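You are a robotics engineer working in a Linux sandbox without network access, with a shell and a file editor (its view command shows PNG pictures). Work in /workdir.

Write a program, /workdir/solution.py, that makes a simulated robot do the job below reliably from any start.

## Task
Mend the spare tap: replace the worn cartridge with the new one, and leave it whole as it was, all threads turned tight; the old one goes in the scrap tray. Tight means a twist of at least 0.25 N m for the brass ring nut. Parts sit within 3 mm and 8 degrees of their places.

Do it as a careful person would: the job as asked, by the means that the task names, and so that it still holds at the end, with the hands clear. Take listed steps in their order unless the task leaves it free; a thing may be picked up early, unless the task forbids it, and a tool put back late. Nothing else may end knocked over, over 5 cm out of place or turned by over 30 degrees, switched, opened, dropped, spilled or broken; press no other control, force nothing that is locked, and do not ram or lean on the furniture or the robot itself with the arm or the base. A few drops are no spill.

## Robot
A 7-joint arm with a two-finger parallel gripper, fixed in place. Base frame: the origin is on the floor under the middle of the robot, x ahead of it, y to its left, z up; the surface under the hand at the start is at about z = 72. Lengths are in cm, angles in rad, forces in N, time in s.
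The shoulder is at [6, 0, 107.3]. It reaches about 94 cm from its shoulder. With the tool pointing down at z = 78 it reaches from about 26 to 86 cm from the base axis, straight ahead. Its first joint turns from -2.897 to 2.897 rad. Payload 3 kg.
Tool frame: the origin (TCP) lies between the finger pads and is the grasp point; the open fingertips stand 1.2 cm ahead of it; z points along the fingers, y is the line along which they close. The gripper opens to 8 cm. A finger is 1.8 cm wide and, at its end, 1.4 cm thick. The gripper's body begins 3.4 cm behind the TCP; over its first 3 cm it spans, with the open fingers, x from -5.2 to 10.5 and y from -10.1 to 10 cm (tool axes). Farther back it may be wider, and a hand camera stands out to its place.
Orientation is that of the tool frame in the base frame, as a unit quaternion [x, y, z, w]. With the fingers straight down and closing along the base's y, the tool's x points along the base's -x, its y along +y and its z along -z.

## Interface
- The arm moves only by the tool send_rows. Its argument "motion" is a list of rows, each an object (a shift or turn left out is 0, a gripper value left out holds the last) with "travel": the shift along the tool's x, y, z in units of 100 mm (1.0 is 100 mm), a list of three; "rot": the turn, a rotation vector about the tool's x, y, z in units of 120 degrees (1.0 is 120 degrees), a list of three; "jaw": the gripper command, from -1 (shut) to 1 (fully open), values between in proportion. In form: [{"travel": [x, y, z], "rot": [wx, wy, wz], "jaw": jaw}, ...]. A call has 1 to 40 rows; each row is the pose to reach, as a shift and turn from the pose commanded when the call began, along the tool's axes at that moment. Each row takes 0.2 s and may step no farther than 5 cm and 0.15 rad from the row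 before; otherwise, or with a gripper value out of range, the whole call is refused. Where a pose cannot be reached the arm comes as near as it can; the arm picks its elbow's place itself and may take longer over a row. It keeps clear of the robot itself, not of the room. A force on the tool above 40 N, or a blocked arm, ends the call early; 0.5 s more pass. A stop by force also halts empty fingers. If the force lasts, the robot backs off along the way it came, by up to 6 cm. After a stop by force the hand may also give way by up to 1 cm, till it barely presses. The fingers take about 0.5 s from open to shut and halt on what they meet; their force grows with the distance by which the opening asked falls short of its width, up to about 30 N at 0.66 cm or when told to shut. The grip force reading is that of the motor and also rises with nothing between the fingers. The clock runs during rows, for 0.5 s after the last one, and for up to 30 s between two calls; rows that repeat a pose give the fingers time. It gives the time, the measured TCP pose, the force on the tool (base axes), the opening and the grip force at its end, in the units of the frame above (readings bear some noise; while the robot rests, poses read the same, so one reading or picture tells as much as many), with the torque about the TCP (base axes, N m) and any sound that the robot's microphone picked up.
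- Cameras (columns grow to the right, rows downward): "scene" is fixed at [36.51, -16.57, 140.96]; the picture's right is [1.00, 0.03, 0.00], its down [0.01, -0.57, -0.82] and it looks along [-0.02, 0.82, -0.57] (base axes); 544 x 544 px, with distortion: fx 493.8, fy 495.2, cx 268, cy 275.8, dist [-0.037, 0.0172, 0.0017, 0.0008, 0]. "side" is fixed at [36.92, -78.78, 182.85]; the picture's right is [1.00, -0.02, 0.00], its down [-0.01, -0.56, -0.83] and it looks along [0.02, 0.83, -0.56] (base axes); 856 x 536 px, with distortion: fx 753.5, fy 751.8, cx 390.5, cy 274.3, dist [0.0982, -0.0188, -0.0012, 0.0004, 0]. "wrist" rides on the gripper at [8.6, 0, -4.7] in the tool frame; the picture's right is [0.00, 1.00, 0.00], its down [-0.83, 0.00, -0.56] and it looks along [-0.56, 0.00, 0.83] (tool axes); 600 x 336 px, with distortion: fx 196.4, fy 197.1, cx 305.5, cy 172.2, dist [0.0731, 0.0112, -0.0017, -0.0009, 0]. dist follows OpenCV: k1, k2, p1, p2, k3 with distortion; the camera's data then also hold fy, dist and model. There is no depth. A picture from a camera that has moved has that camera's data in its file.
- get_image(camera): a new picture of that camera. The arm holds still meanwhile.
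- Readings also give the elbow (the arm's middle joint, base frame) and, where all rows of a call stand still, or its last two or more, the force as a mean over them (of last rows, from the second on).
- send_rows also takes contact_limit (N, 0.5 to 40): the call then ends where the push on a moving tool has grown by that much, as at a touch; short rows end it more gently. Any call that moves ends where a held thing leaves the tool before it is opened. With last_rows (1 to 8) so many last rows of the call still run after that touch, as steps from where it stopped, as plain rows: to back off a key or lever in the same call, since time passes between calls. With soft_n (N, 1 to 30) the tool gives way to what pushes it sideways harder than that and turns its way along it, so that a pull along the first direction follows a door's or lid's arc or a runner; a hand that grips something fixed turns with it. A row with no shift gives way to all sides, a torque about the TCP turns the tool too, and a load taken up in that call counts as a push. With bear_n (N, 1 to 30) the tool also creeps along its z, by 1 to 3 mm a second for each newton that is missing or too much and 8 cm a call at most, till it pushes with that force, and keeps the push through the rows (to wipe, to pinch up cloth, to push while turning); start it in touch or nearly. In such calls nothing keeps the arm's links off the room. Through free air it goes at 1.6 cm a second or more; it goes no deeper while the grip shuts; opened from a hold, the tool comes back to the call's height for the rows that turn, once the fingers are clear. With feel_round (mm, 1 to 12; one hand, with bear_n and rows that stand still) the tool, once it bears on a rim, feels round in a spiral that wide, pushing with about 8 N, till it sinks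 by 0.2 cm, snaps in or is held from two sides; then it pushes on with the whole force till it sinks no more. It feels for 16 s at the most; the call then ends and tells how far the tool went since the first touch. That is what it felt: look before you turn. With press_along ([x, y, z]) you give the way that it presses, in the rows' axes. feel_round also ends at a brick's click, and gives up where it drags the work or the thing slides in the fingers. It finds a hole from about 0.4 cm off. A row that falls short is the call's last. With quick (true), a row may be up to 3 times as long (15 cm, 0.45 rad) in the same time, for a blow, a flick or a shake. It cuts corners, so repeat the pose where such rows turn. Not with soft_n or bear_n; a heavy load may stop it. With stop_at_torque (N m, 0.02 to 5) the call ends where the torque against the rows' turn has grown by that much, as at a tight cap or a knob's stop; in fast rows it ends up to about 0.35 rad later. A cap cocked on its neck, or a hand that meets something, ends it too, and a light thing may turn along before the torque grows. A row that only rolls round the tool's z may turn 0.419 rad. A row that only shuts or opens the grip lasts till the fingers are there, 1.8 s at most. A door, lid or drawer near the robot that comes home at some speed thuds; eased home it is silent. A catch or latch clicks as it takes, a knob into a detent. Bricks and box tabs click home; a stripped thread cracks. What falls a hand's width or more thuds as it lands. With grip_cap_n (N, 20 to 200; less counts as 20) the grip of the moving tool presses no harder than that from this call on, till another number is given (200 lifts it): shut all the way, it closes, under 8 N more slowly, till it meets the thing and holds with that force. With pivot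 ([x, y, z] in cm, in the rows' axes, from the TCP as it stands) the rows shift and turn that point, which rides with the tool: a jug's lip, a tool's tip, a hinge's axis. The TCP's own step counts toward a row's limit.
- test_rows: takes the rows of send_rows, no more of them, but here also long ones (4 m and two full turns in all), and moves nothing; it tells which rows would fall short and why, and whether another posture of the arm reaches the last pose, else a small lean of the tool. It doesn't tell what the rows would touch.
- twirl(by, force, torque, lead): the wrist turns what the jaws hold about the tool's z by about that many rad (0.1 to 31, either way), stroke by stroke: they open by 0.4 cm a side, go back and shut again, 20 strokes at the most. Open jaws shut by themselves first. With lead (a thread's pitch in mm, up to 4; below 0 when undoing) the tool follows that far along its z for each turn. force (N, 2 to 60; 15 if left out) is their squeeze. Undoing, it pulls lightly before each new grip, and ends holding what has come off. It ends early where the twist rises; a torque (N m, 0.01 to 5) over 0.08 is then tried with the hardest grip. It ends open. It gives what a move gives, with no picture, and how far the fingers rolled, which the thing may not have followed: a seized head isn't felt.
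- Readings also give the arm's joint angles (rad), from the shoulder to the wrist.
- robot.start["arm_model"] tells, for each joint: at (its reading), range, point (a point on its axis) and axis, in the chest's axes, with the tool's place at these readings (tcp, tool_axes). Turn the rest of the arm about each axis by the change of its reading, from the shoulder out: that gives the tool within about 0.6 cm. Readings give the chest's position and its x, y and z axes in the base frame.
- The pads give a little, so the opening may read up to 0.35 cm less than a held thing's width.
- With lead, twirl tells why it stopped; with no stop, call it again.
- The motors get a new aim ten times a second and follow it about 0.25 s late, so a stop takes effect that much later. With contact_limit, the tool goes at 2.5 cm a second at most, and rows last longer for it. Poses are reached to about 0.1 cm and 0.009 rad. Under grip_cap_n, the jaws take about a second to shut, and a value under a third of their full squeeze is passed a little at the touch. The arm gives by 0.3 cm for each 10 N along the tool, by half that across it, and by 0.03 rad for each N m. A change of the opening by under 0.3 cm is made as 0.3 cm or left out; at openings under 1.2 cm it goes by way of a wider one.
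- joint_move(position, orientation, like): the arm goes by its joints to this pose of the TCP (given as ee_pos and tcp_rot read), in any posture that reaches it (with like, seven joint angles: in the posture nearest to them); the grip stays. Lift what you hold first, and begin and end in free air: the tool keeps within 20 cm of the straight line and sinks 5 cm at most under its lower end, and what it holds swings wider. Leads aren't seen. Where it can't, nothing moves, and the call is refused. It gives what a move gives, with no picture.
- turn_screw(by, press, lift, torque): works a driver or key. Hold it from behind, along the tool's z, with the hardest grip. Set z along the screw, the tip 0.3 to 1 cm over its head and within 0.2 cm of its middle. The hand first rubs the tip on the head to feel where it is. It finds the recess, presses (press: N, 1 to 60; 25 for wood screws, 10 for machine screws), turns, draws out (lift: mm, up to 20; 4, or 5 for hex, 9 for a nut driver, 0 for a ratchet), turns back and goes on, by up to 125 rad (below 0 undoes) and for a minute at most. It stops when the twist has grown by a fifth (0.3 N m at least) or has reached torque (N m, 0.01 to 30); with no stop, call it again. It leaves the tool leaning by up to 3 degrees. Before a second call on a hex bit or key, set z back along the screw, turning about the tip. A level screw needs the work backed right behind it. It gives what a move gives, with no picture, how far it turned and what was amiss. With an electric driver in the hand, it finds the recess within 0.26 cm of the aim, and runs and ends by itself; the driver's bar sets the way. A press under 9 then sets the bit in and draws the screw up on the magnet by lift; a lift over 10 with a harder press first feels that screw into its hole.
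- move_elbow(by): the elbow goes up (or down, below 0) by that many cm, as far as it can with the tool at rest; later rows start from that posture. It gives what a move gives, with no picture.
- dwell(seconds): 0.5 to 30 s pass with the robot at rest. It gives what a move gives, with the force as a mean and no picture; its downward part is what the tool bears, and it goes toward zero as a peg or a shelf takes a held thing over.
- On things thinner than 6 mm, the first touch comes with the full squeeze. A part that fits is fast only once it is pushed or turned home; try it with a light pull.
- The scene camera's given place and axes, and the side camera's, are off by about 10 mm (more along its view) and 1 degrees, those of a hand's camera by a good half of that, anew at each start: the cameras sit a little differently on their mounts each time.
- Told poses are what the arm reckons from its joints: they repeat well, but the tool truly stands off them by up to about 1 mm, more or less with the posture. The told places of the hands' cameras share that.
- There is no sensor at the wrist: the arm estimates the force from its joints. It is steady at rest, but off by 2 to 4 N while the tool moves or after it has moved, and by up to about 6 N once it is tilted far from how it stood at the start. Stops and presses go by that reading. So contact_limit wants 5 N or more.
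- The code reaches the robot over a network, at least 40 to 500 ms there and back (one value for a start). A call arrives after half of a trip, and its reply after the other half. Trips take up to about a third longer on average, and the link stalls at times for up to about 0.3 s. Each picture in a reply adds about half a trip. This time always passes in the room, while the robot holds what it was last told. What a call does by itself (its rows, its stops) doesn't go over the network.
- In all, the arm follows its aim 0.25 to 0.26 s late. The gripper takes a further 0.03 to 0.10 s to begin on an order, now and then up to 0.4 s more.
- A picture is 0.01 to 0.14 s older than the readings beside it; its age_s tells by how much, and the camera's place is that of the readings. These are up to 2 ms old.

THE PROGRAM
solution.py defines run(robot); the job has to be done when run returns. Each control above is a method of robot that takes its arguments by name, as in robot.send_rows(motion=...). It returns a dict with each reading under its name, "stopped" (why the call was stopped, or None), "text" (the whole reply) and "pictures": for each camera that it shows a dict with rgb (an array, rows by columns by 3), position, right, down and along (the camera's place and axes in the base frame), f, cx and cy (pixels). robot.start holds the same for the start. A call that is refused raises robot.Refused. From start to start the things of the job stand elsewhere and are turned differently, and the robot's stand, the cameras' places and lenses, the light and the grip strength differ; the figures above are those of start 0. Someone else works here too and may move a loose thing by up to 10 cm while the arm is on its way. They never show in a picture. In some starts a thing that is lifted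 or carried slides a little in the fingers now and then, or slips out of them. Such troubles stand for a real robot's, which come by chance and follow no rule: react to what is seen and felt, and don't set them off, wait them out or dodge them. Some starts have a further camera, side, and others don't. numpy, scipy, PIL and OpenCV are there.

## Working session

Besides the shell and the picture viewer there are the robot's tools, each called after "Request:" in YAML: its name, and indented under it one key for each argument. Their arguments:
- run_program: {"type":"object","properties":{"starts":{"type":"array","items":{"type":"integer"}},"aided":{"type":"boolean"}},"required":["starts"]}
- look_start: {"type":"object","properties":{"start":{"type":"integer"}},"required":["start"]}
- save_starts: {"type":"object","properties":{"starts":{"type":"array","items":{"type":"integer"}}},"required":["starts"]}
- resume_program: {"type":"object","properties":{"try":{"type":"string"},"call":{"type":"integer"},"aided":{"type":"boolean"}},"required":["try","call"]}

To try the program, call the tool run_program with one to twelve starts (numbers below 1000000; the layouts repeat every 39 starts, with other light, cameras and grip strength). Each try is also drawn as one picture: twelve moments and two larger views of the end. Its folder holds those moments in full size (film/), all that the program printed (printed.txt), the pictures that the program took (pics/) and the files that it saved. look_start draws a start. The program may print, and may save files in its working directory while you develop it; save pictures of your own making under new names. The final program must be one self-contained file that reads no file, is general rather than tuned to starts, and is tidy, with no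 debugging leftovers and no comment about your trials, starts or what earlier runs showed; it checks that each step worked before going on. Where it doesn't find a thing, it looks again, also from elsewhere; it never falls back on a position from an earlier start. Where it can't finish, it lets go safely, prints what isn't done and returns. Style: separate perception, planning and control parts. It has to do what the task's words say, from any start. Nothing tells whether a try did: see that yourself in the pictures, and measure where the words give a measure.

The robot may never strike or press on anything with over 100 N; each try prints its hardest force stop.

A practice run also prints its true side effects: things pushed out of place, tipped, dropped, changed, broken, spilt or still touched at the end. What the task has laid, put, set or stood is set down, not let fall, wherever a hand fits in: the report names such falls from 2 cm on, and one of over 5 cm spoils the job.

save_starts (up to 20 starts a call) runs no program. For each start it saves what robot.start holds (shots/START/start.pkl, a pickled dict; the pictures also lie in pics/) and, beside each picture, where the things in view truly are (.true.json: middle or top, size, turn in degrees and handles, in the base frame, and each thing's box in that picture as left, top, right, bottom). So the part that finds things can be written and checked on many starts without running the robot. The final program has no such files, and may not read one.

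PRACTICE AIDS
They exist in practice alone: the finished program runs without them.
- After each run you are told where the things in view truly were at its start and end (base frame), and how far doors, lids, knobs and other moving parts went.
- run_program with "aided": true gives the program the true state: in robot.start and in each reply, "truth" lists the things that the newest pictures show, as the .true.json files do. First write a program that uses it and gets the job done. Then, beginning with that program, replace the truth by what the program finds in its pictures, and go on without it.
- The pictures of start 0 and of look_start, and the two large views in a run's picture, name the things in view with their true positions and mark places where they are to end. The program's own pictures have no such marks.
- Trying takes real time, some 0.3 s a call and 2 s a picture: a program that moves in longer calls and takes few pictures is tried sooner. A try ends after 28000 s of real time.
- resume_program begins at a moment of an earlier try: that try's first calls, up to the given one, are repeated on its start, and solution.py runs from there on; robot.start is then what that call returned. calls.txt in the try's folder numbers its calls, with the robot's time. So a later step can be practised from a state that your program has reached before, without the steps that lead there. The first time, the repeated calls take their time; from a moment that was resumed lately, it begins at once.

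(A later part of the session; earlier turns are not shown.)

```bash
cd /workdir; cat src/s4_plan.py
```

```text
class Scene:
    """What is known: the bench, the parts on the tap and the poses of the parts that lie about."""

    def __init__(self, bench):
        self.bench = bench
        self.stack = [WORN, NUT, DOME, LEVER]
        self.loose = {}
        self.bare = []
        self.rib_seen = False

    def home(self, part):
        return self.bench.tap @ standing(part.seat * UP, part.key or 0.0)

    def fixtures(self):
        return [self.bench.tap.world(cloud) for cloud in (TAP_BODY, SPOUT, LEAFLET)]

    def clouds(self, without=None):
        poses = {**{part: self.home(part) for part in self.stack}, **self.loose}
        return [pose.world(part.fine.points) for part, pose in poses.items() if part is not without]

    def in_tray(self, part):
        return part in self.loose and TRAY.inset(self.bench.tray.local(self.loose[part].world(part.centre))) > 1.5


# ----------------------------------------------------------------------------------------------
# Planning
#
# A stance is a pose of the tool as six numbers: x, y, z, the azimuth of the camera's side of the
# hand, the pitch that lifts the camera, and the roll. A grip is the tool's pose in a part's frame.
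# ----------------------------------------------------------------------------------------------

SHOULDER = np.array([6.0, 0.0, 107.3])
WRIST_BACK, WRIST_ASIDE, ARM_LENGTH = 21.0, 8.8, 71.6
WRIST_ZERO, WRIST_LOW, WRIST_HIGH = 184.0, -184.0, 104.0
OPEN = 8.0
CLEARANCE = 2.5
APPROACH = 7.0
GREATEST_DROP = 1.6
TABLE_SPOTS = lattice([-2.0, -13, 9, -24, 20], [-19.5, -27.0], [0.0])
MAT_SPOTS = lattice([-21.0], [-7.0, 2.0], [0.0])


def tool_axes(angles):
    return Rotation.from_euler("ZYX", np.multiply(angles, [1, -1, 1]) + [0, 0, 180], degrees=True).as_matrix()


def frame_of(stance):
    return Pose(stance[:3], tool_axes(stance[3:]))


def stance_of(pose, wrist=(WRIST_LOW + WRIST_HIGH) / 2):
    """The stance for a pose, wound so that the wrist's last joint comes nearest to `wrist`."""
    azimuth, pitch, roll = Rotation.from_matrix(pose.R).as_euler("ZYX", degrees=True)
    near = azimuth_of(pose.p - SHOULDER) + WRIST_ZERO - wrist
    return np.r_[pose.p, near + wrap(azimuth - near), -pitch, wrap(roll - 180)]


def downward(point, azimuth):
    return stance_of(Pose(point, tool_axes([azimuth, 0, 0])))


def backed(stance, by):
    """The stance drawn back along the tool."""
    return stance - np.r_[by * frame_of(stance).R[:, 2], 0, 0, 0]


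def raised(stance, by):
    return stance + np.r_[by * UP, 0, 0, 0]


def spaced(stances, shift, angle, most=None):
    """Stances evenly along a way, from end to end, at most this far apart or at `most` so many."""
    change = np.abs(np.diff(stances, axis=0))
    steps = np.maximum(np.linalg.norm(change[:, :3], axis=1) / shift, change[:, 3:].sum(1) / angle)
    marks = np.r_[0, np.cumsum(steps + 1e-6)]
    even = np.linspace(0, marks[-1], min(int(np.ceil(marks[-1])) + 1, most or np.inf))
    return np.column_stack([np.interp(even, marks, column) for column in np.transpose(stances)])


def wrist_angle(stance):
    return azimuth_of(stance[:3] - SHOULDER) + WRIST_ZERO - stance[3]


def overstretch(stance):
    """How much longer the arm would have to be for this stance."""
    along = frame_of(stance).R[:, 2]
    to_shoulder = SHOULDER - stance[:3] + WRIST_BACK * along
    aside = to_shoulder - (to_shoulder @ along) * along
    return np.linalg.norm(to_shoulder - WRIST_ASIDE * unit(aside)) - ARM_LENGTH


def reachable(stance, spare=0.5):
    return overstretch(stance) < -spare and WRIST_LOW < wrist_angle(stance) < WRIST_HIGH


def easily_reached(stance):
    """Whether the arm gets along the tool's axis to a stance with some length to spare."""
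    spare = 1.0 + abs(stance[4]) / 20
    return reachable(stance, spare) and reachable(backed(stance, APPROACH), spare)


def drawn_in(stance):
    """The stance, brought towards the robot as far as needed to reach it."""
    for _ in range(3):
        stance = stance - np.r_[max(overstretch(stance), 0) * heading(azimuth_of(stance[:3] - SHOULDER)), 0, 0, 0]
    return stance


class Relief:
    """The heights of everything on the table: `tight` as they are, `wide` with room all round."""

    CELL, HALF = 0.25, 60.0

    def __init__(self, scene, without=None):
        self.frame = scene.bench.mat
        steps = span(self.HALF, self.CELL)
        heights = scene.bench.ground(self.frame.world(lattice(steps, steps, [0.0]))).reshape(len(steps), -1)
        points = np.vstack(scene.fixtures() + scene.clouds(without))
        np.maximum.at(heights, self.cells(points), points[:, 2])
        self.tight, self.wide = (cv2.dilate(heights, disc(size)) for size in (5, 15))

    def cells(self, points):
        local = np.clip(self.frame.local(points)[..., :2], -self.HALF, self.HALF)
        index = np.rint((local + self.HALF) / self.CELL).astype(int)
        return index[..., 0], index[..., 1]

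    def rise(self, stances, body, heights):
        """How far the tool must rise from each stance for the body to be clear of the heights."""
        stances = np.atleast_2d(stances)
        points = body @ tool_axes(stances[:, 3:]).transpose(0, 2, 1) + stances[:, None, :3]
        return (heights[self.cells(points)] - points[..., 2]).max(1)

    def route(self, start, goal, opening, load):
        """Stances that lead from `start` to over `goal`, clear of everything; a load is kept low.

        The hand stands upright for any larger turn, which keeps the wrist from its limits.
        """
        body, level = hand(opening), max(start[2], goal[2])
        if load:
            body, level = np.vstack([body, load.points]), min(start[2], goal[2])
        corners = [start, goal]
        if abs(goal[3] - start[3]) > 30:
            corners[1:1] = [np.r_[stance[:4], 0, 0] for stance in corners]
        way = spaced(corners, 1.0, 4.0)
        way[:, 2] = level
        way = np.vstack([way, goal])
        for _ in range(2):
            way = np.array([drawn_in(stance) for stance in way])
            way[:, 2] += np.maximum(self.rise(way, body, self.wide) + CLEARANCE, 0)
        way[:-1, 2] = maximum_filter1d(way[:-1, 2], 3)
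        return way


def opening_for(width):
    return min(width + 3.1, OPEN)


def has_room(part, pose, stance, width, relief):
    """Whether the hand can come along its own axis to this stance and close on the part."""
    opening = opening_for(width)
    way = np.array([backed(stance, by) for by in np.linspace(0, APPROACH, 5)])
    if relief.rise(way, hand(opening, width), relief.tight).max() > 0:
        return False
    points = pose.world(part.fine.points)
    gaps = [gap_to_hand(frame_of(each).local(points), opening) for each in way]
    return min(gaps) > 0.25 and gap_to_hand(frame_of(stance).local(points), width + 0.7) > 0.05


def fitting_grip(part, scene):
    """The best grip for fitting a part that stands upright, or None if there is none."""
    pose, relief = scene.loose[part], Relief(scene, part)
    height, width = part.hold
    options = []
    for side in part.sides:
        grip = Pose(height * UP, tool_axes([side, 0, 0]))
        pick = stance_of(pose @ grip)
        fit = fitting_stance(part, grip, scene)
        if pose.tilt < 5 and reachable(pick) and abs(wrist_angle(fit)) < 125 and has_room(part, pose, pick, width, relief):
            options.append((abs(wrist_angle(pick)) + abs(wrist_angle(fit)), side, grip))
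    return min(options)[2] if options else None


def fitting_stance(part, grip, scene):
    """Where the tool stands when the part, held in this grip, is home."""
    home = scene.home(part)
    if not part.keyed:
        home = standing(home.p, scene.bench.tap.yaw - 90 - grip.yaw)
    return stance_of(home @ grip)


def parking_spots(part, scene, near):
    """Bare places with room for the part, the nearest first; those by the table's edge come last."""
    others = np.vstack(scene.clouds(part) + scene.fixtures()[:2])
    free = [spot for spot in scene.bare if np.linalg.norm((others - spot)[:, :2], axis=1).min() > part.radius + 3.5]
    by_edge = [scene.bench.mat.local(spot)[1] < -22 for spot in free]
    return [free[i] for i in np.lexsort([[np.linalg.norm((spot - near)[:2]) for spot in free], by_edge])]


def tray_spots(scene):
    return list(scene.bench.tray.world([[0, 0, 0], [0, -1, 0], [1, -1, 0], [0, -2, 0]]))


@dataclass(eq=False)
class Load:
    """A part in the fingers: the grip on it and its width there."""

    part: Part
    grip: Pose
    width: float

    @property
    def points(self):
        return self.grip.local(self.part.coarse.points)


@dataclass
class Landing:
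    """Where to let a part go: the stance, the part's pose there and how far it is off the ground."""

    stance: np.ndarray
    pose: Pose
    drop: float


def landings(load, pitch, azimuths, spots, scene, relief):
    """Ways to set down a held part with the tool at this pitch, in the order of the spots."""
    points, body = load.points, hand(opening_for(load.width), load.width)
    for spot, azimuth in product(spots, azimuths):
        axes = tool_axes([azimuth, pitch, 0])
        point = spot - axes @ load.grip.local(load.part.centre)
        stance = stance_of(Pose(at_height(point, scene.bench.ground(spot) - (points @ axes[2]).min()), axes))
        on_the_level = relief.rise(stance, points, relief.tight)[0] < 0.05
        drop = max(relief.rise(stance, body, relief.tight)[0] + 0.1, 0)
        stance = raised(stance, drop)
        if on_the_level and drop < GREATEST_DROP and easily_reached(stance):
            yield Landing(stance, frame_of(stance) @ load.grip.inverse(), drop)


def any_grips(part, pose):
    """Grips across a part as it lies, each with the tool's lean to the part and its stance."""
    for (height, width), side in product(part.other_holds, range(0, 360, 15)):
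        leans = np.arange(-180, 180, 7.5)
        for lean, axes in zip(leans, tool_axes(lattice([side], leans, [0]))):
            grip = Pose(height * UP, axes)
            tool = pose @ grip
            if tool.R[2, 2] < -0.55 and abs(tool.R[2, 1]) < 0.35 and easily_reached(stance := stance_of(tool)):
                yield Load(part, grip, width), lean, stance


def tilt_cost(part, before, after):
    """How good it is to leave a part at this tilt; None if it would be no use."""
    if after <= part.steady:
        return 60 * after / part.steady
    if before > 115 and 75 <= after <= 92:
        return 200 + abs(after - 85)
    return 400 if abs(after - before) < 8 else None


def shifts(part, scene, spots, upright):
    """Ways to move a part to one of the spots, the best first, as (load, landings).

    If it is to be `upright`, the hand pitches between taking it and setting it down. One that
    lies on its head gets only as far as its side in one go.
    """
    pose, relief = scene.loose[part], Relief(scene, part)
    options = []
    for load, lean, pick in any_grips(part, pose):
        effort = 0.5 * abs(pick[4]) + 3 * abs(pick[5]) + 0.05 * abs(wrist_angle(pick))
        effort += 2 * abs(load.grip.p[2] - part.middle) + 3 * max(overstretch(pick) + 6, 0)
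        for pitch in np.arange(-30, 86, 7.5):
            tilt = abs(wrap(pitch - lean))
            cost = tilt_cost(part, pose.tilt, tilt) if upright else 3 * min(tilt, abs(tilt - 90))
            if cost is not None:
                options.append((cost + effort + 0.3 * abs(pitch) + 2 * max(pitch - 60, 0), load, pick, pitch))
    roomy = {}
    for _, load, pick, pitch in sorted(options, key=lambda option: option[0]):
        if load not in roomy:
            roomy[load] = has_room(part, pose, pick, load.width, relief)
        if roomy[load]:
            turns = [15, 180, -15, 45] if pitch > 10 else [-90, -45, -135, 180, 0]
            found = list(islice(landings(load, pitch, scene.bench.mat.yaw + np.array(turns), spots, scene, relief), 15))
            if found:
                yield load, sorted(found, key=lambda landing: round(landing.drop, 1))[:4]
```

```bash
cd /workdir; cat src/s5_control.py
```

```text
# ----------------------------------------------------------------------------------------------
# Control
# ----------------------------------------------------------------------------------------------

FREE_PACE, CARRY_PACE, TOUCH_PACE = 3.5, 1.8, 0.4
THREAD_LEAD, THREAD_TURNS, TIGHT = 0.2, 3.0, 0.35
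SURVEY = ((2, -8, 32, -90), (0, -8, 22, -90), (-3, 0, 28, 0), (0, 0, 27, -90), (0, 0, 27, 180))
ATTEMPTS = 10


class Lost(Exception):
    """A part is no longer where it was thought to be."""

    def __init__(self, near, not_on_tap=False):
        super().__init__("a part went astray")
        self.near, self.not_on_tap = near, not_on_tap


class Arm:
    """The robot's controls and its latest readings."""

    def __init__(self, robot):
        self.robot, self.load, self.sounds = robot, None, []
        self.note(robot.start)

    def note(self, reply):
        self.pose = Pose(np.array(reply["ee_pos"], float), Rotation.from_quat(reply["tcp_rot"]).as_matrix())
        self.wrist = np.degrees(reply["joint angles"][6])
        self.stance = stance_of(self.pose, self.wrist)
        self.opening, self.force = reply["gripper_width"], np.array(reply["ft_force"], float)
        self.sounds += [line for line in reply.get("text", "").splitlines() if line.startswith("heard")]
        if self.load and self.opening < 0.3:
            self.load = None
            raise Lost(self.pose.p)
        return reply

    def heard(self, sound):
        return any(sound in line for line in self.sounds)

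    def send(self, rows, **options):
        return self.note(self.robot.send_rows(motion=rows, **options))

    def row(self, stance):
        step = self.pose.inverse() @ frame_of(stance)
        turned = Rotation.from_matrix(step.R).as_rotvec(degrees=True)
        return {"travel": (step.p / 10).tolist(), "rot": (turned / 120).tolist()}

    def can_follow(self, stances):
        rows = [self.row(each) for each in spaced([self.stance, *stances], 3.0, 12.0, most=40)[1:]]
        try:
            return "fall short" not in self.robot.test_rows(motion=rows)["text"]
        except self.robot.Refused:
            return False

    def follow(self, stances, pace, **options):
        """Goes through the stances at `pace` cm a row; tells whether it was not stopped on the way."""
        steps = spaced([self.stance, *stances], pace, 7.0)[1:]
        for batch in np.array_split(steps, 1 + len(steps) // 39):
            if self.send([self.row(each) for each in [*batch, batch[-1]]], **options)["stopped"]:
                return False
            if np.linalg.norm(self.pose.p - batch[-1][:3]) > 1.5:
                return False
        return True

    def feel(self, stance, limit=6, pace=TOUCH_PACE):
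        """Goes gently towards a stance; tells whether it got there without meeting anything."""
        return self.follow([stance], pace, contact_limit=limit)

    def jaws(self, opening):
        self.send([{"jaw": opening / 4 - 1}] * 3)

    def close_on(self, *loads):
        """Shuts the fingers; tells whether they hold one of these, going by its width, or else opens them."""
        before = self.opening
        self.jaws(0)
        self.load = next((load for load in loads if -0.4 < self.opening - load.width < 0.35), None)
        if self.load is None:
            self.jaws(min(before, OPEN))
        return self.load is not None

    def let_go(self, opening):
        """Takes the push off the tool, then opens."""
        self.load = None
        if self.force[2] > 8:
            self.follow([raised(self.stance, 0.02 * self.force[2])], TOUCH_PACE)
        self.jaws(opening)

    def roll(self, angle, lead, step):
        """Turns the downward tool about the vertical and follows a thread of this lead."""
        shares = np.linspace(0, 1, int(np.ceil(abs(angle) / step)) + 1)[1:]
        rows = [{"travel": [0, 0, -lead * angle * share / 3600], "rot": [0, 0, -angle * share / 120]} for share in shares]
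        return not self.send(rows)["stopped"]

    def twirl(self, radians):
        """Screws the nut down; tells how far the fingers turned (rad) and whether it came tight."""
        reply = self.note(self.robot.twirl(by=radians, force=15, lead=10 * THREAD_LEAD, torque=TIGHT))
        return abs(float(reply.get("fingers rolled", radians))), "torque" in (reply["stopped"] or "")

    def picture(self, camera="wrist"):
        return self.robot.get_image(camera=camera)["pictures"][camera]


class Scout:
    """Takes the hand's camera round and keeps the scene up to date."""

    def __init__(self, arm):
        self.arm, self.mount, self.wood, self.scene = arm, np.zeros(6), None, None

    def travel(self, goal):
        """Goes round everything to over `goal`."""
        arm, relief = self.arm, Relief(self.scene)
        for _ in range(2):
            if arm.follow(relief.route(arm.stance, goal, arm.opening, arm.load), CARRY_PACE if arm.load else FREE_PACE):
                return
        raise Trouble("the arm was held up on its way")

    def view(self):
        return View(self.arm.picture(), self.mount, map(self.arm.pose.world, fingers(self.arm.opening)))

    def view_from(self, point, azimuth):
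        self.travel(downward(point, azimuth))
        return self.view()

    def graded(self, views, part):
        """The views, made ready for finding this part."""
        scene = self.scene
        clutter = [cloud[::7] for cloud in scene.fixtures()] + [scene.bench.tap.world(TAP_TOP)] + scene.clouds(part)
        for view in views:
            grade_colours(view, self.wood, scene.bench, clutter)
        return views

    def find_mat(self):
        """Rough pose of the mat from the first pictures; failing that, from a look all round."""
        arm = self.arm
        pictures = arm.robot.start["pictures"]
        views = [View(pictures[name]) for name in ("scene", "wrist") if name in pictures]
        yield search_mat(views, arm.pose.p)
        views = [View(arm.picture("scene"))]
        for bearing in (25, 55, 85):
            point = SHOULDER + 50 * heading(bearing) + 3 * UP
            arm.follow([raised(arm.stance, max(point[2] - arm.stance[2], 0)), downward(point, bearing + 180)], FREE_PACE)
            views.append(self.view())
        yield search_mat(views, SHOULDER + 60 * heading(55))

    def survey(self):
        """Measures the bench and the camera's mount, and finds the new cartridge."""
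        for mat in self.find_mat():
            views = mat and self.measure_bench(mat)
            if views:
                break
        else:
            raise Trouble("the tap was not found")
        bench = self.scene.bench
        self.wood = wood_colour(views[0], bench.mat)
        self.scene.bare = [spot for spot in bench.mat.world(TABLE_SPOTS) if is_bare(views, self.wood, spot)]
        self.scene.bare += list(bench.mat.world(MAT_SPOTS))
        place = bench.mat.world([-16, 0, 0])
        sighting = find_part(NEW, self.graded(views, NEW), bench, place, 13)
        if sighting.credible:
            place = sighting.pose.p
            self.record(NEW, sighting.pose, views)
        if not (self.scene.rib_seen or self.locate(NEW, place) or self.locate(NEW, place, far=True)):
            raise Trouble("the new cartridge was not found")

    def measure_bench(self, mat):
        """Looks at the mat from several sides; gives the views if they show it and the block."""
        def set_up(mat, block):
            self.scene = Scene(Bench(mat, block, mat @ standing(TRAY_ON_MAT, 0)))

        set_up(mat, mat.shifted(MAT.height * UP))
        views = []
        for *point, azimuth in SURVEY:
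            tap = self.scene.bench.tap
            views.append(self.view_from(tap.world(point), tap.yaw + azimuth))
            if len(views) == 1:
                mat, mat_fit = search_slab(views[0], MAT, mat, views[0].green, 8, 10)
                block, block_fit = search_slab(views[0], BLOCK, mat.shifted(MAT.height * UP), 1 - views[0].green, 8, 14)
                if min(mat_fit, block_fit) < 0.25:
                    return None
                set_up(mat, block)
        fitted = fit_slabs(views, [MAT, BLOCK], [mat, block], self.mount, True)
        if fitted is None:
            return None
        set_up(*fitted[0])
        self.mount = fitted[1]
        return views

    def measure_tap(self):
        """Finds the tap anew, for it slides on the mat while it is worked on."""
        bench = self.scene.bench
        for point, reach in (([0, 0, 23], 1.6), ([0, -8, 27], 11)):
            view = self.view_from(bench.tap.world(point), bench.tap.yaw - 90)
            block, fit = search_slab(view, BLOCK, bench.block, 1 - view.green, reach, 20)
            fitted = fit > 0.25 and fit_slabs([view], [BLOCK], [block], self.mount, False)
            if fitted:
                bench.block = fitted[0][0]
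                return
        raise Trouble("the tap could not be measured")

    def measure_tray(self):
        bench = self.scene.bench
        for point in ([-5, -3, 25], [-5, -8, 32]):
            view = self.view_from(bench.tray.world(point), bench.mat.yaw - 90)
            tray, fit = search_slab(view, TRAY, bench.tray, view.red, 11, 20)
            if fit > 0.3:
                bench.tray = tray
                return
        raise Trouble("the scrap tray was not found")

    def record(self, part, pose, views):
        """Notes where a part lies; the new cartridge's turn counts as known only once its rib was seen."""
        self.scene.loose[part] = pose
        if part is NEW:
            rib = find_rib(views, pose.p) if pose.tilt < 5 else None
            self.scene.rib_seen = rib is not None
            if self.scene.rib_seen:
                self.scene.loose[part] = standing(pose.p, rib)

    def look_round(self, part, point):
        """Looks at a place from three sides; gives the views and what they show of the part."""
        bench, arm = self.scene.bench, self.arm
        near_tap = np.linalg.norm((point - bench.tap.p)[:2]) < 22
        point = at_height(point, bench.tap.p[2] + (22.5 if near_tap else 17))
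        azimuths = azimuth_of(point - SHOULDER) + WRIST_ZERO - np.array([84, -36, -156])
        views = [self.view_from(point, azimuth) for azimuth in azimuths[::1 if arm.wrist > -36 else -1]]
        return views, find_part(part, self.graded(views, part), bench, point, 12)

    def locate(self, part, near, far=False):
        """Searches the table for a part around a point, or `far` and wide; tells whether it was found."""
        self.scene.loose.pop(part, None)
        places = self.scene.bench.mat.world(lattice(span(36, 18), [-27, -10, 7], [0.0]))
        distances = np.linalg.norm((places - near)[:, :2], axis=1)
        for point in places[np.argsort(distances)] if far else [near]:
            views, sighting = self.look_round(part, point)
            middle = sighting.pose.world(part.centre)
            if sighting.credible and np.linalg.norm((middle - point)[:2]) > 5:
                views, sighting = self.look_round(part, middle)
            if sighting.credible:
                self.record(part, sighting.pose, views)
                return True
        return False

    def confirm(self, part):
        """Checks from where the hand is that a part lies as thought, and refines its place."""
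        pose = self.scene.loose[part]
        sighting = find_again(part, self.graded([self.view()], part)[0], self.scene.bench, pose)
        if not sighting.credible or np.linalg.norm(sighting.pose.p - pose.p) > 1.0:
            raise Lost(pose.world(part.centre))
        self.scene.loose[part] = sighting.pose
```

```bash
cd /workdir; cat src/s6_job.py; cat dev/t18.py
```

```text
class Job:
    """The steps of the repair."""

    def __init__(self, robot):
        self.arm = Arm(robot)
        self.scout = Scout(self.arm)
        self.thread = 360 * THREAD_TURNS

    @property
    def scene(self):
        return self.scout.scene

    def see_through(self, step, part):
        """Repeats a step till it tells that it is done, finding the part again whenever it gets lost."""
        for _ in range(ATTEMPTS):
            try:
                if step(part):
                    return
            except Lost as lost:
                self.recover(part, lost)
        raise Trouble(f"the {part.name} would not go where it should")

    def recover(self, part, lost):
        """Looks for a part; one that isn't seen nearby is first taken to have fallen back onto the tap."""
        self.withdraw()
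        if part in self.scene.stack:
            self.scene.stack.remove(part)
        if self.scout.locate(part, lost.near):
            return
        if not lost.not_on_tap:
            self.scene.stack.append(part)
        elif not self.scout.locate(part, lost.near, far=True):
            raise Trouble(f"the {part.name} could not be found")

    def withdraw(self):
        self.arm.follow([backed(self.arm.stance, 3), drawn_in(backed(self.arm.stance, APPROACH))], CARRY_PACE)
        if self.arm.opening < OPEN - 0.3:
            self.arm.jaws(OPEN)

    def ready(self, part):
        """The grip for fitting a part, if it stands ready for that."""
        if part in self.scene.loose and (part is not NEW or self.scene.rib_seen):
            return fitting_grip(part, self.scene)
        return None

    def set_aside(self, part):
        """Gets a part off the tap and upright where it can be taken for fitting."""
        if part in self.scene.stack:
            self.take_off(part)
            self.put_down(parking_spots(part, self.scene, self.arm.pose.p))
        elif not self.ready(part):
            self.shift(part, parking_spots(part, self.scene, self.scene.loose[part].p), upright=True)
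        return self.ready(part) is not None

    def scrap(self, part):
        self.scout.measure_tray()
        if part in self.scene.stack:
            self.take_off(part)
            self.put_down(tray_spots(self.scene))
        elif not self.scene.in_tray(part):
            self.shift(part, tray_spots(self.scene), upright=False)
        return self.scene.in_tray(part)

    def install(self, part):
        """Puts a part on the tap and makes it fast; one that won't go is set aside for another try."""
        arm, grip = self.arm, self.ready(part)
        if grip is None:
            self.set_aside(part)
            return False
        self.scout.measure_tap()
        self.pick(Load(part, grip, part.hold[1]))
        if not self.insert(part, fitting_stance(part, grip, self.scene)):
            self.pull_free()
            self.put_down(parking_spots(part, self.scene, arm.pose.p))
            return False
        self.scene.stack.append(part)
        fast = self.screw_down() if part is NUT else self.press_home(part)
        self.withdraw()
        return fast

    def take_off(self, part):
        arm, scene = self.arm, self.scene
        self.scout.measure_tap()
        loads = [Load(part, Pose(height * UP, tool_axes([0, 0, 0])), width) for height, width in (part.hold, *part.other_holds)]
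        stance = fitting_stance(part, loads[0].grip, scene)
        if part is NUT:
            stance[3] += wrist_angle(stance) - 95
        self.scout.travel(stance)
        arm.feel(stance, limit=8, pace=0.8)
        if not arm.close_on(*loads):
            raise Lost(stance[:3], not_on_tap=True)
        if part is NUT:
            self.unscrew()
        else:
            self.pull_free()
        scene.stack.remove(part)

    def pull_free(self):
        """Lifts the held part a little and checks that the tap doesn't come along."""
        arm, low = self.arm, self.arm.stance
        arm.follow([raised(low, 0.9)], 0.3)
        if arm.force[2] < -8:
            arm.feel(low)
            arm.let_go(OPEN)
            raise Lost(low[:3])

    def unscrew(self):
        """Turns the held nut back, stroke by stroke, till a light pull lifts it."""
        arm, load = self.arm, self.arm.load
        for _ in range(7):
            stroke = min(arm.wrist + 200, 290)
            if arm.roll(stroke, THREAD_LEAD, 15):
                self.thread -= stroke
            low = arm.stance
            if self.thread < -40:
                if arm.feel(raised(low, 0.8), pace=0.1):
                    self.thread = 0.0
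                    return
                arm.follow([low], TOUCH_PACE)
            arm.let_go(6.5)
            arm.roll(arm.wrist - 109, 0, 22)
            if not arm.close_on(load):
                raise Lost(low[:3])
        arm.let_go(OPEN)
        raise Trouble("the ring nut would not come off")

    def pick(self, load):
        """Takes up a loose part, looking again on the way down in case it has been moved."""
        arm, part = self.arm, load.part

        def stance():
            return stance_of(self.scene.loose[part] @ load.grip)

        self.scout.travel(backed(stance(), APPROACH))
        if opening_for(load.width) < OPEN:
            arm.jaws(opening_for(load.width))
        for back in (APPROACH, min(2.0 - load.grip.local(part.fine.points)[:, 2].min(), APPROACH - 1.5)):
            arm.follow([backed(stance(), back)], CARRY_PACE)
            self.scout.confirm(part)
        arm.feel(stance(), limit=8, pace=0.6)
        if np.linalg.norm(arm.pose.p - stance()[:3]) > 0.5 or not arm.close_on(load):
            raise Lost(arm.pose.p)
        del self.scene.loose[part]

    def shift(self, part, spots, upright):
        """Moves a loose part to one of the spots, by the best way that the arm can follow."""
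        arm, scene = self.arm, self.scene
        relief, left_behind = Relief(scene), Relief(scene, part)
        for load, options in islice(shifts(part, scene, spots, upright), 25):
            pick = stance_of(scene.loose[part] @ load.grip)
            there = [*relief.route(arm.stance, backed(pick, APPROACH), OPEN, None), pick]
            for landing in options if arm.can_follow(there) else []:
                if arm.can_follow([*there, *left_behind.route(pick, landing.stance, load.width, load), landing.stance]):
                    self.pick(load)
                    self.land(landing)
                    return
        raise Trouble(f"the {part.name} lies where the hand can't take it")

    def put_down(self, spots):
        """Sets the held part down at the first of the spots that will do, without tilting it."""
        arm, scene = self.arm, self.scene
        azimuths = sorted(scene.bench.mat.yaw + np.array([0, 180, -90, -45]), key=lambda a: abs(wrap(a - arm.stance[3])))
        options = list(landings(arm.load, stance_of(arm.load.grip)[4], azimuths, spots, scene, Relief(scene)))
        if not options:
            raise Trouble(f"there is no room to put the {arm.load.part.name} down")
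        self.land(min(options, key=lambda landing: landing.drop))

    def land(self, landing):
        """Lowers the held part till it touches, lets it go and sees how it has come to rest."""
        arm, load = self.arm, self.arm.load
        self.scout.travel(landing.stance)
        arm.feel(raised(landing.stance, -1.2 if landing.drop < 0.1 else 0))
        arm.let_go(opening_for(load.width))
        if landing.pose.tilt > 2 or landing.drop > 0.3 or load.part is NEW:
            raise Lost(landing.pose.world(load.part.centre))
        self.scene.loose[load.part] = standing(landing.pose.p, landing.pose.yaw)
        self.withdraw()
        self.scout.confirm(load.part)

    def insert(self, part, home):
        """Lowers the held part onto the tap, feeling for the way in; tells whether it went down."""
        arm = self.arm
        rest = raised(home, THREAD_LEAD * THREAD_TURNS) if part is NUT else home
        self.scout.travel(rest)
        arm.sounds.clear()
        arm.feel(raised(rest, -0.6))
        if arm.stance[2] > rest[2] + 0.4:
            arm.send([{}] * 3, bear_n=8, feel_round=4)
        return arm.stance[2] < rest[2] + (0.4 if part is NUT else 0.8)

    def press_home(self, part):
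        """Pushes a part onto its seat and lets go; the dome and the lever must be heard to snap in."""
        arm = self.arm
        arm.send([{}] * 10, bear_n=15 if part is NEW else 30, soft_n=3)
        arm.let_go(opening_for(arm.load.width))
        return part is NEW or arm.heard("snap")

    def screw_down(self):
        """Screws the nut on; tells whether it went the whole thread and then held the torque twice."""
        arm, rolled = self.arm, 0.0
        arm.let_go(6)
        for radians in (12, 12, 6):
            turned, tight = arm.twirl(radians)
            rolled += np.degrees(turned)
            if tight:
                break
        self.thread = min(rolled, 360 * THREAD_TURNS)
        return tight and rolled > 0.8 * 360 * THREAD_TURNS and arm.twirl(2)[1]

    def stand_clear(self):
        """Sets down whatever is still held and lifts the hand away from the work."""
        arm = self.arm
        if arm.load:
            try:
                self.put_down(parking_spots(arm.load.part, self.scene, arm.pose.p))
            except (Trouble, Lost):
                if arm.load:
                    arm.feel(raised(arm.stance, TABLE_Z - arm.stance[2]))
        arm.let_go(OPEN)
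        if self.scene:
            self.withdraw()
            self.scout.travel(downward(self.scene.bench.tap.world([0, -14, 32]), self.scene.bench.tap.yaw - 90))


def run(robot):
    job = Job(robot)
    steps = [(f"take off the {part.name}", job.set_aside, part) for part in (LEVER, DOME, NUT)]
    steps += [("put the worn cartridge in the scrap tray", job.scrap, WORN)]
    steps += [(f"fit the {part.name}", job.install, part) for part in (NEW, NUT, DOME, LEVER)]
    try:
        job.scout.survey()
        while steps:
            job.see_through(*steps[0][1:])
            print("Done:", steps.pop(0)[0])
    except (Trouble, robot.Refused) as trouble:
        print(f"Stopped: {trouble}. Not done:", "; ".join(step[0] for step in steps))
    try:
        job.stand_clear()
    except (Trouble, Lost, robot.Refused) as trouble:
        print(f"The hand could not be taken clear: {trouble}")
import sys,glob,time
exec(''.join(open(f).read() for f in sorted(glob.glob('/workdir/src/s[0-4]*.py'))))
np.set_printoptions(precision=1,suppress=True,linewidth=200)
def scene(tap):
    mat=standing(np.r_[tap,72]+2*heading(-45),-45); S=Scene(Bench(mat,mat.shifted(UP),mat@standing(TRAY_ON_MAT,0)))
    S.bare=list(mat.world(TABLE_SPOTS))+list(mat.world(MAT_SPOTS)); S.stack=[]
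    T=S.bench.tap
    S.loose={LEVER:T@standing([0,-19.5,-1],0),DOME:T@standing([-11,-19.5,-1],0),NUT:T@standing([-22,-19.5,-1],0)}
    return S
def show(S,part,tag):
    t0=time.time(); g=fitting_grip(part,S); T=S.bench.tap
    if g is not None: print(tag,'fit grip az',stance_of(S.loose[part]@g)[3].round(),'fit',fitting_stance(part,g,S)[3].round()); return
    o=next(shifts(part,S,parking_spots(part,S,S.loose[part].p),True),None)
    if o is None: print(tag,'NONE %.1fs'%(time.time()-t0)); return
    l,L=o; L=L[0]; print(tag,'hold',l.grip.p[2],'pick',stance_of(S.loose[part]@l.grip)[3:],'land',T.local(L.pose.p)[:2],L.stance[3:],'tilt %.0f drop %.1f'%(L.pose.tilt,L.drop),'%.1fs'%(time.time()-t0))
def rest(S,part,u,v,az,tilt,roll):
    R=Rotation.from_euler('ZYZ',[az,tilt,roll],degrees=True).as_matrix(); p=S.bench.tap.world([u,v,0])-R@part.centre
    return Pose(settle(part.fine,S.bench,p[None],R[None])[0],R)
if __name__=='__main__':
  for tap in ([47.7,67.5],[47.7,46.3]):
    S=scene(tap)
    for u,v,y in((-16.5,0,-60),(-11,-3,32),(-11,4,0),(-18,4,20)):
        S.loose[NEW]=S.bench.tap@standing([u,v,0],y+45); show(S,NEW,'new %d %d'%(u,v))
    del S.loose[NEW]
    for part,tilt,roll in((NEW,90,0),(NUT,180,0),(DOME,90,0),(LEVER,90,90),(LEVER,23,0),(LEVER,162,0)):
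        for u,v,az in((-14,-6,30),(8,-9,200),(3,-26,100)):
            old=S.loose.get(part); S.loose[part]=rest(S,part,u,v,az,tilt,roll); show(S,part,'%s t%d @%d,%d az%d'%(part.name[:5],tilt,u,v,az))
            if old: S.loose[part]=old
            else: del S.loose[part]
```

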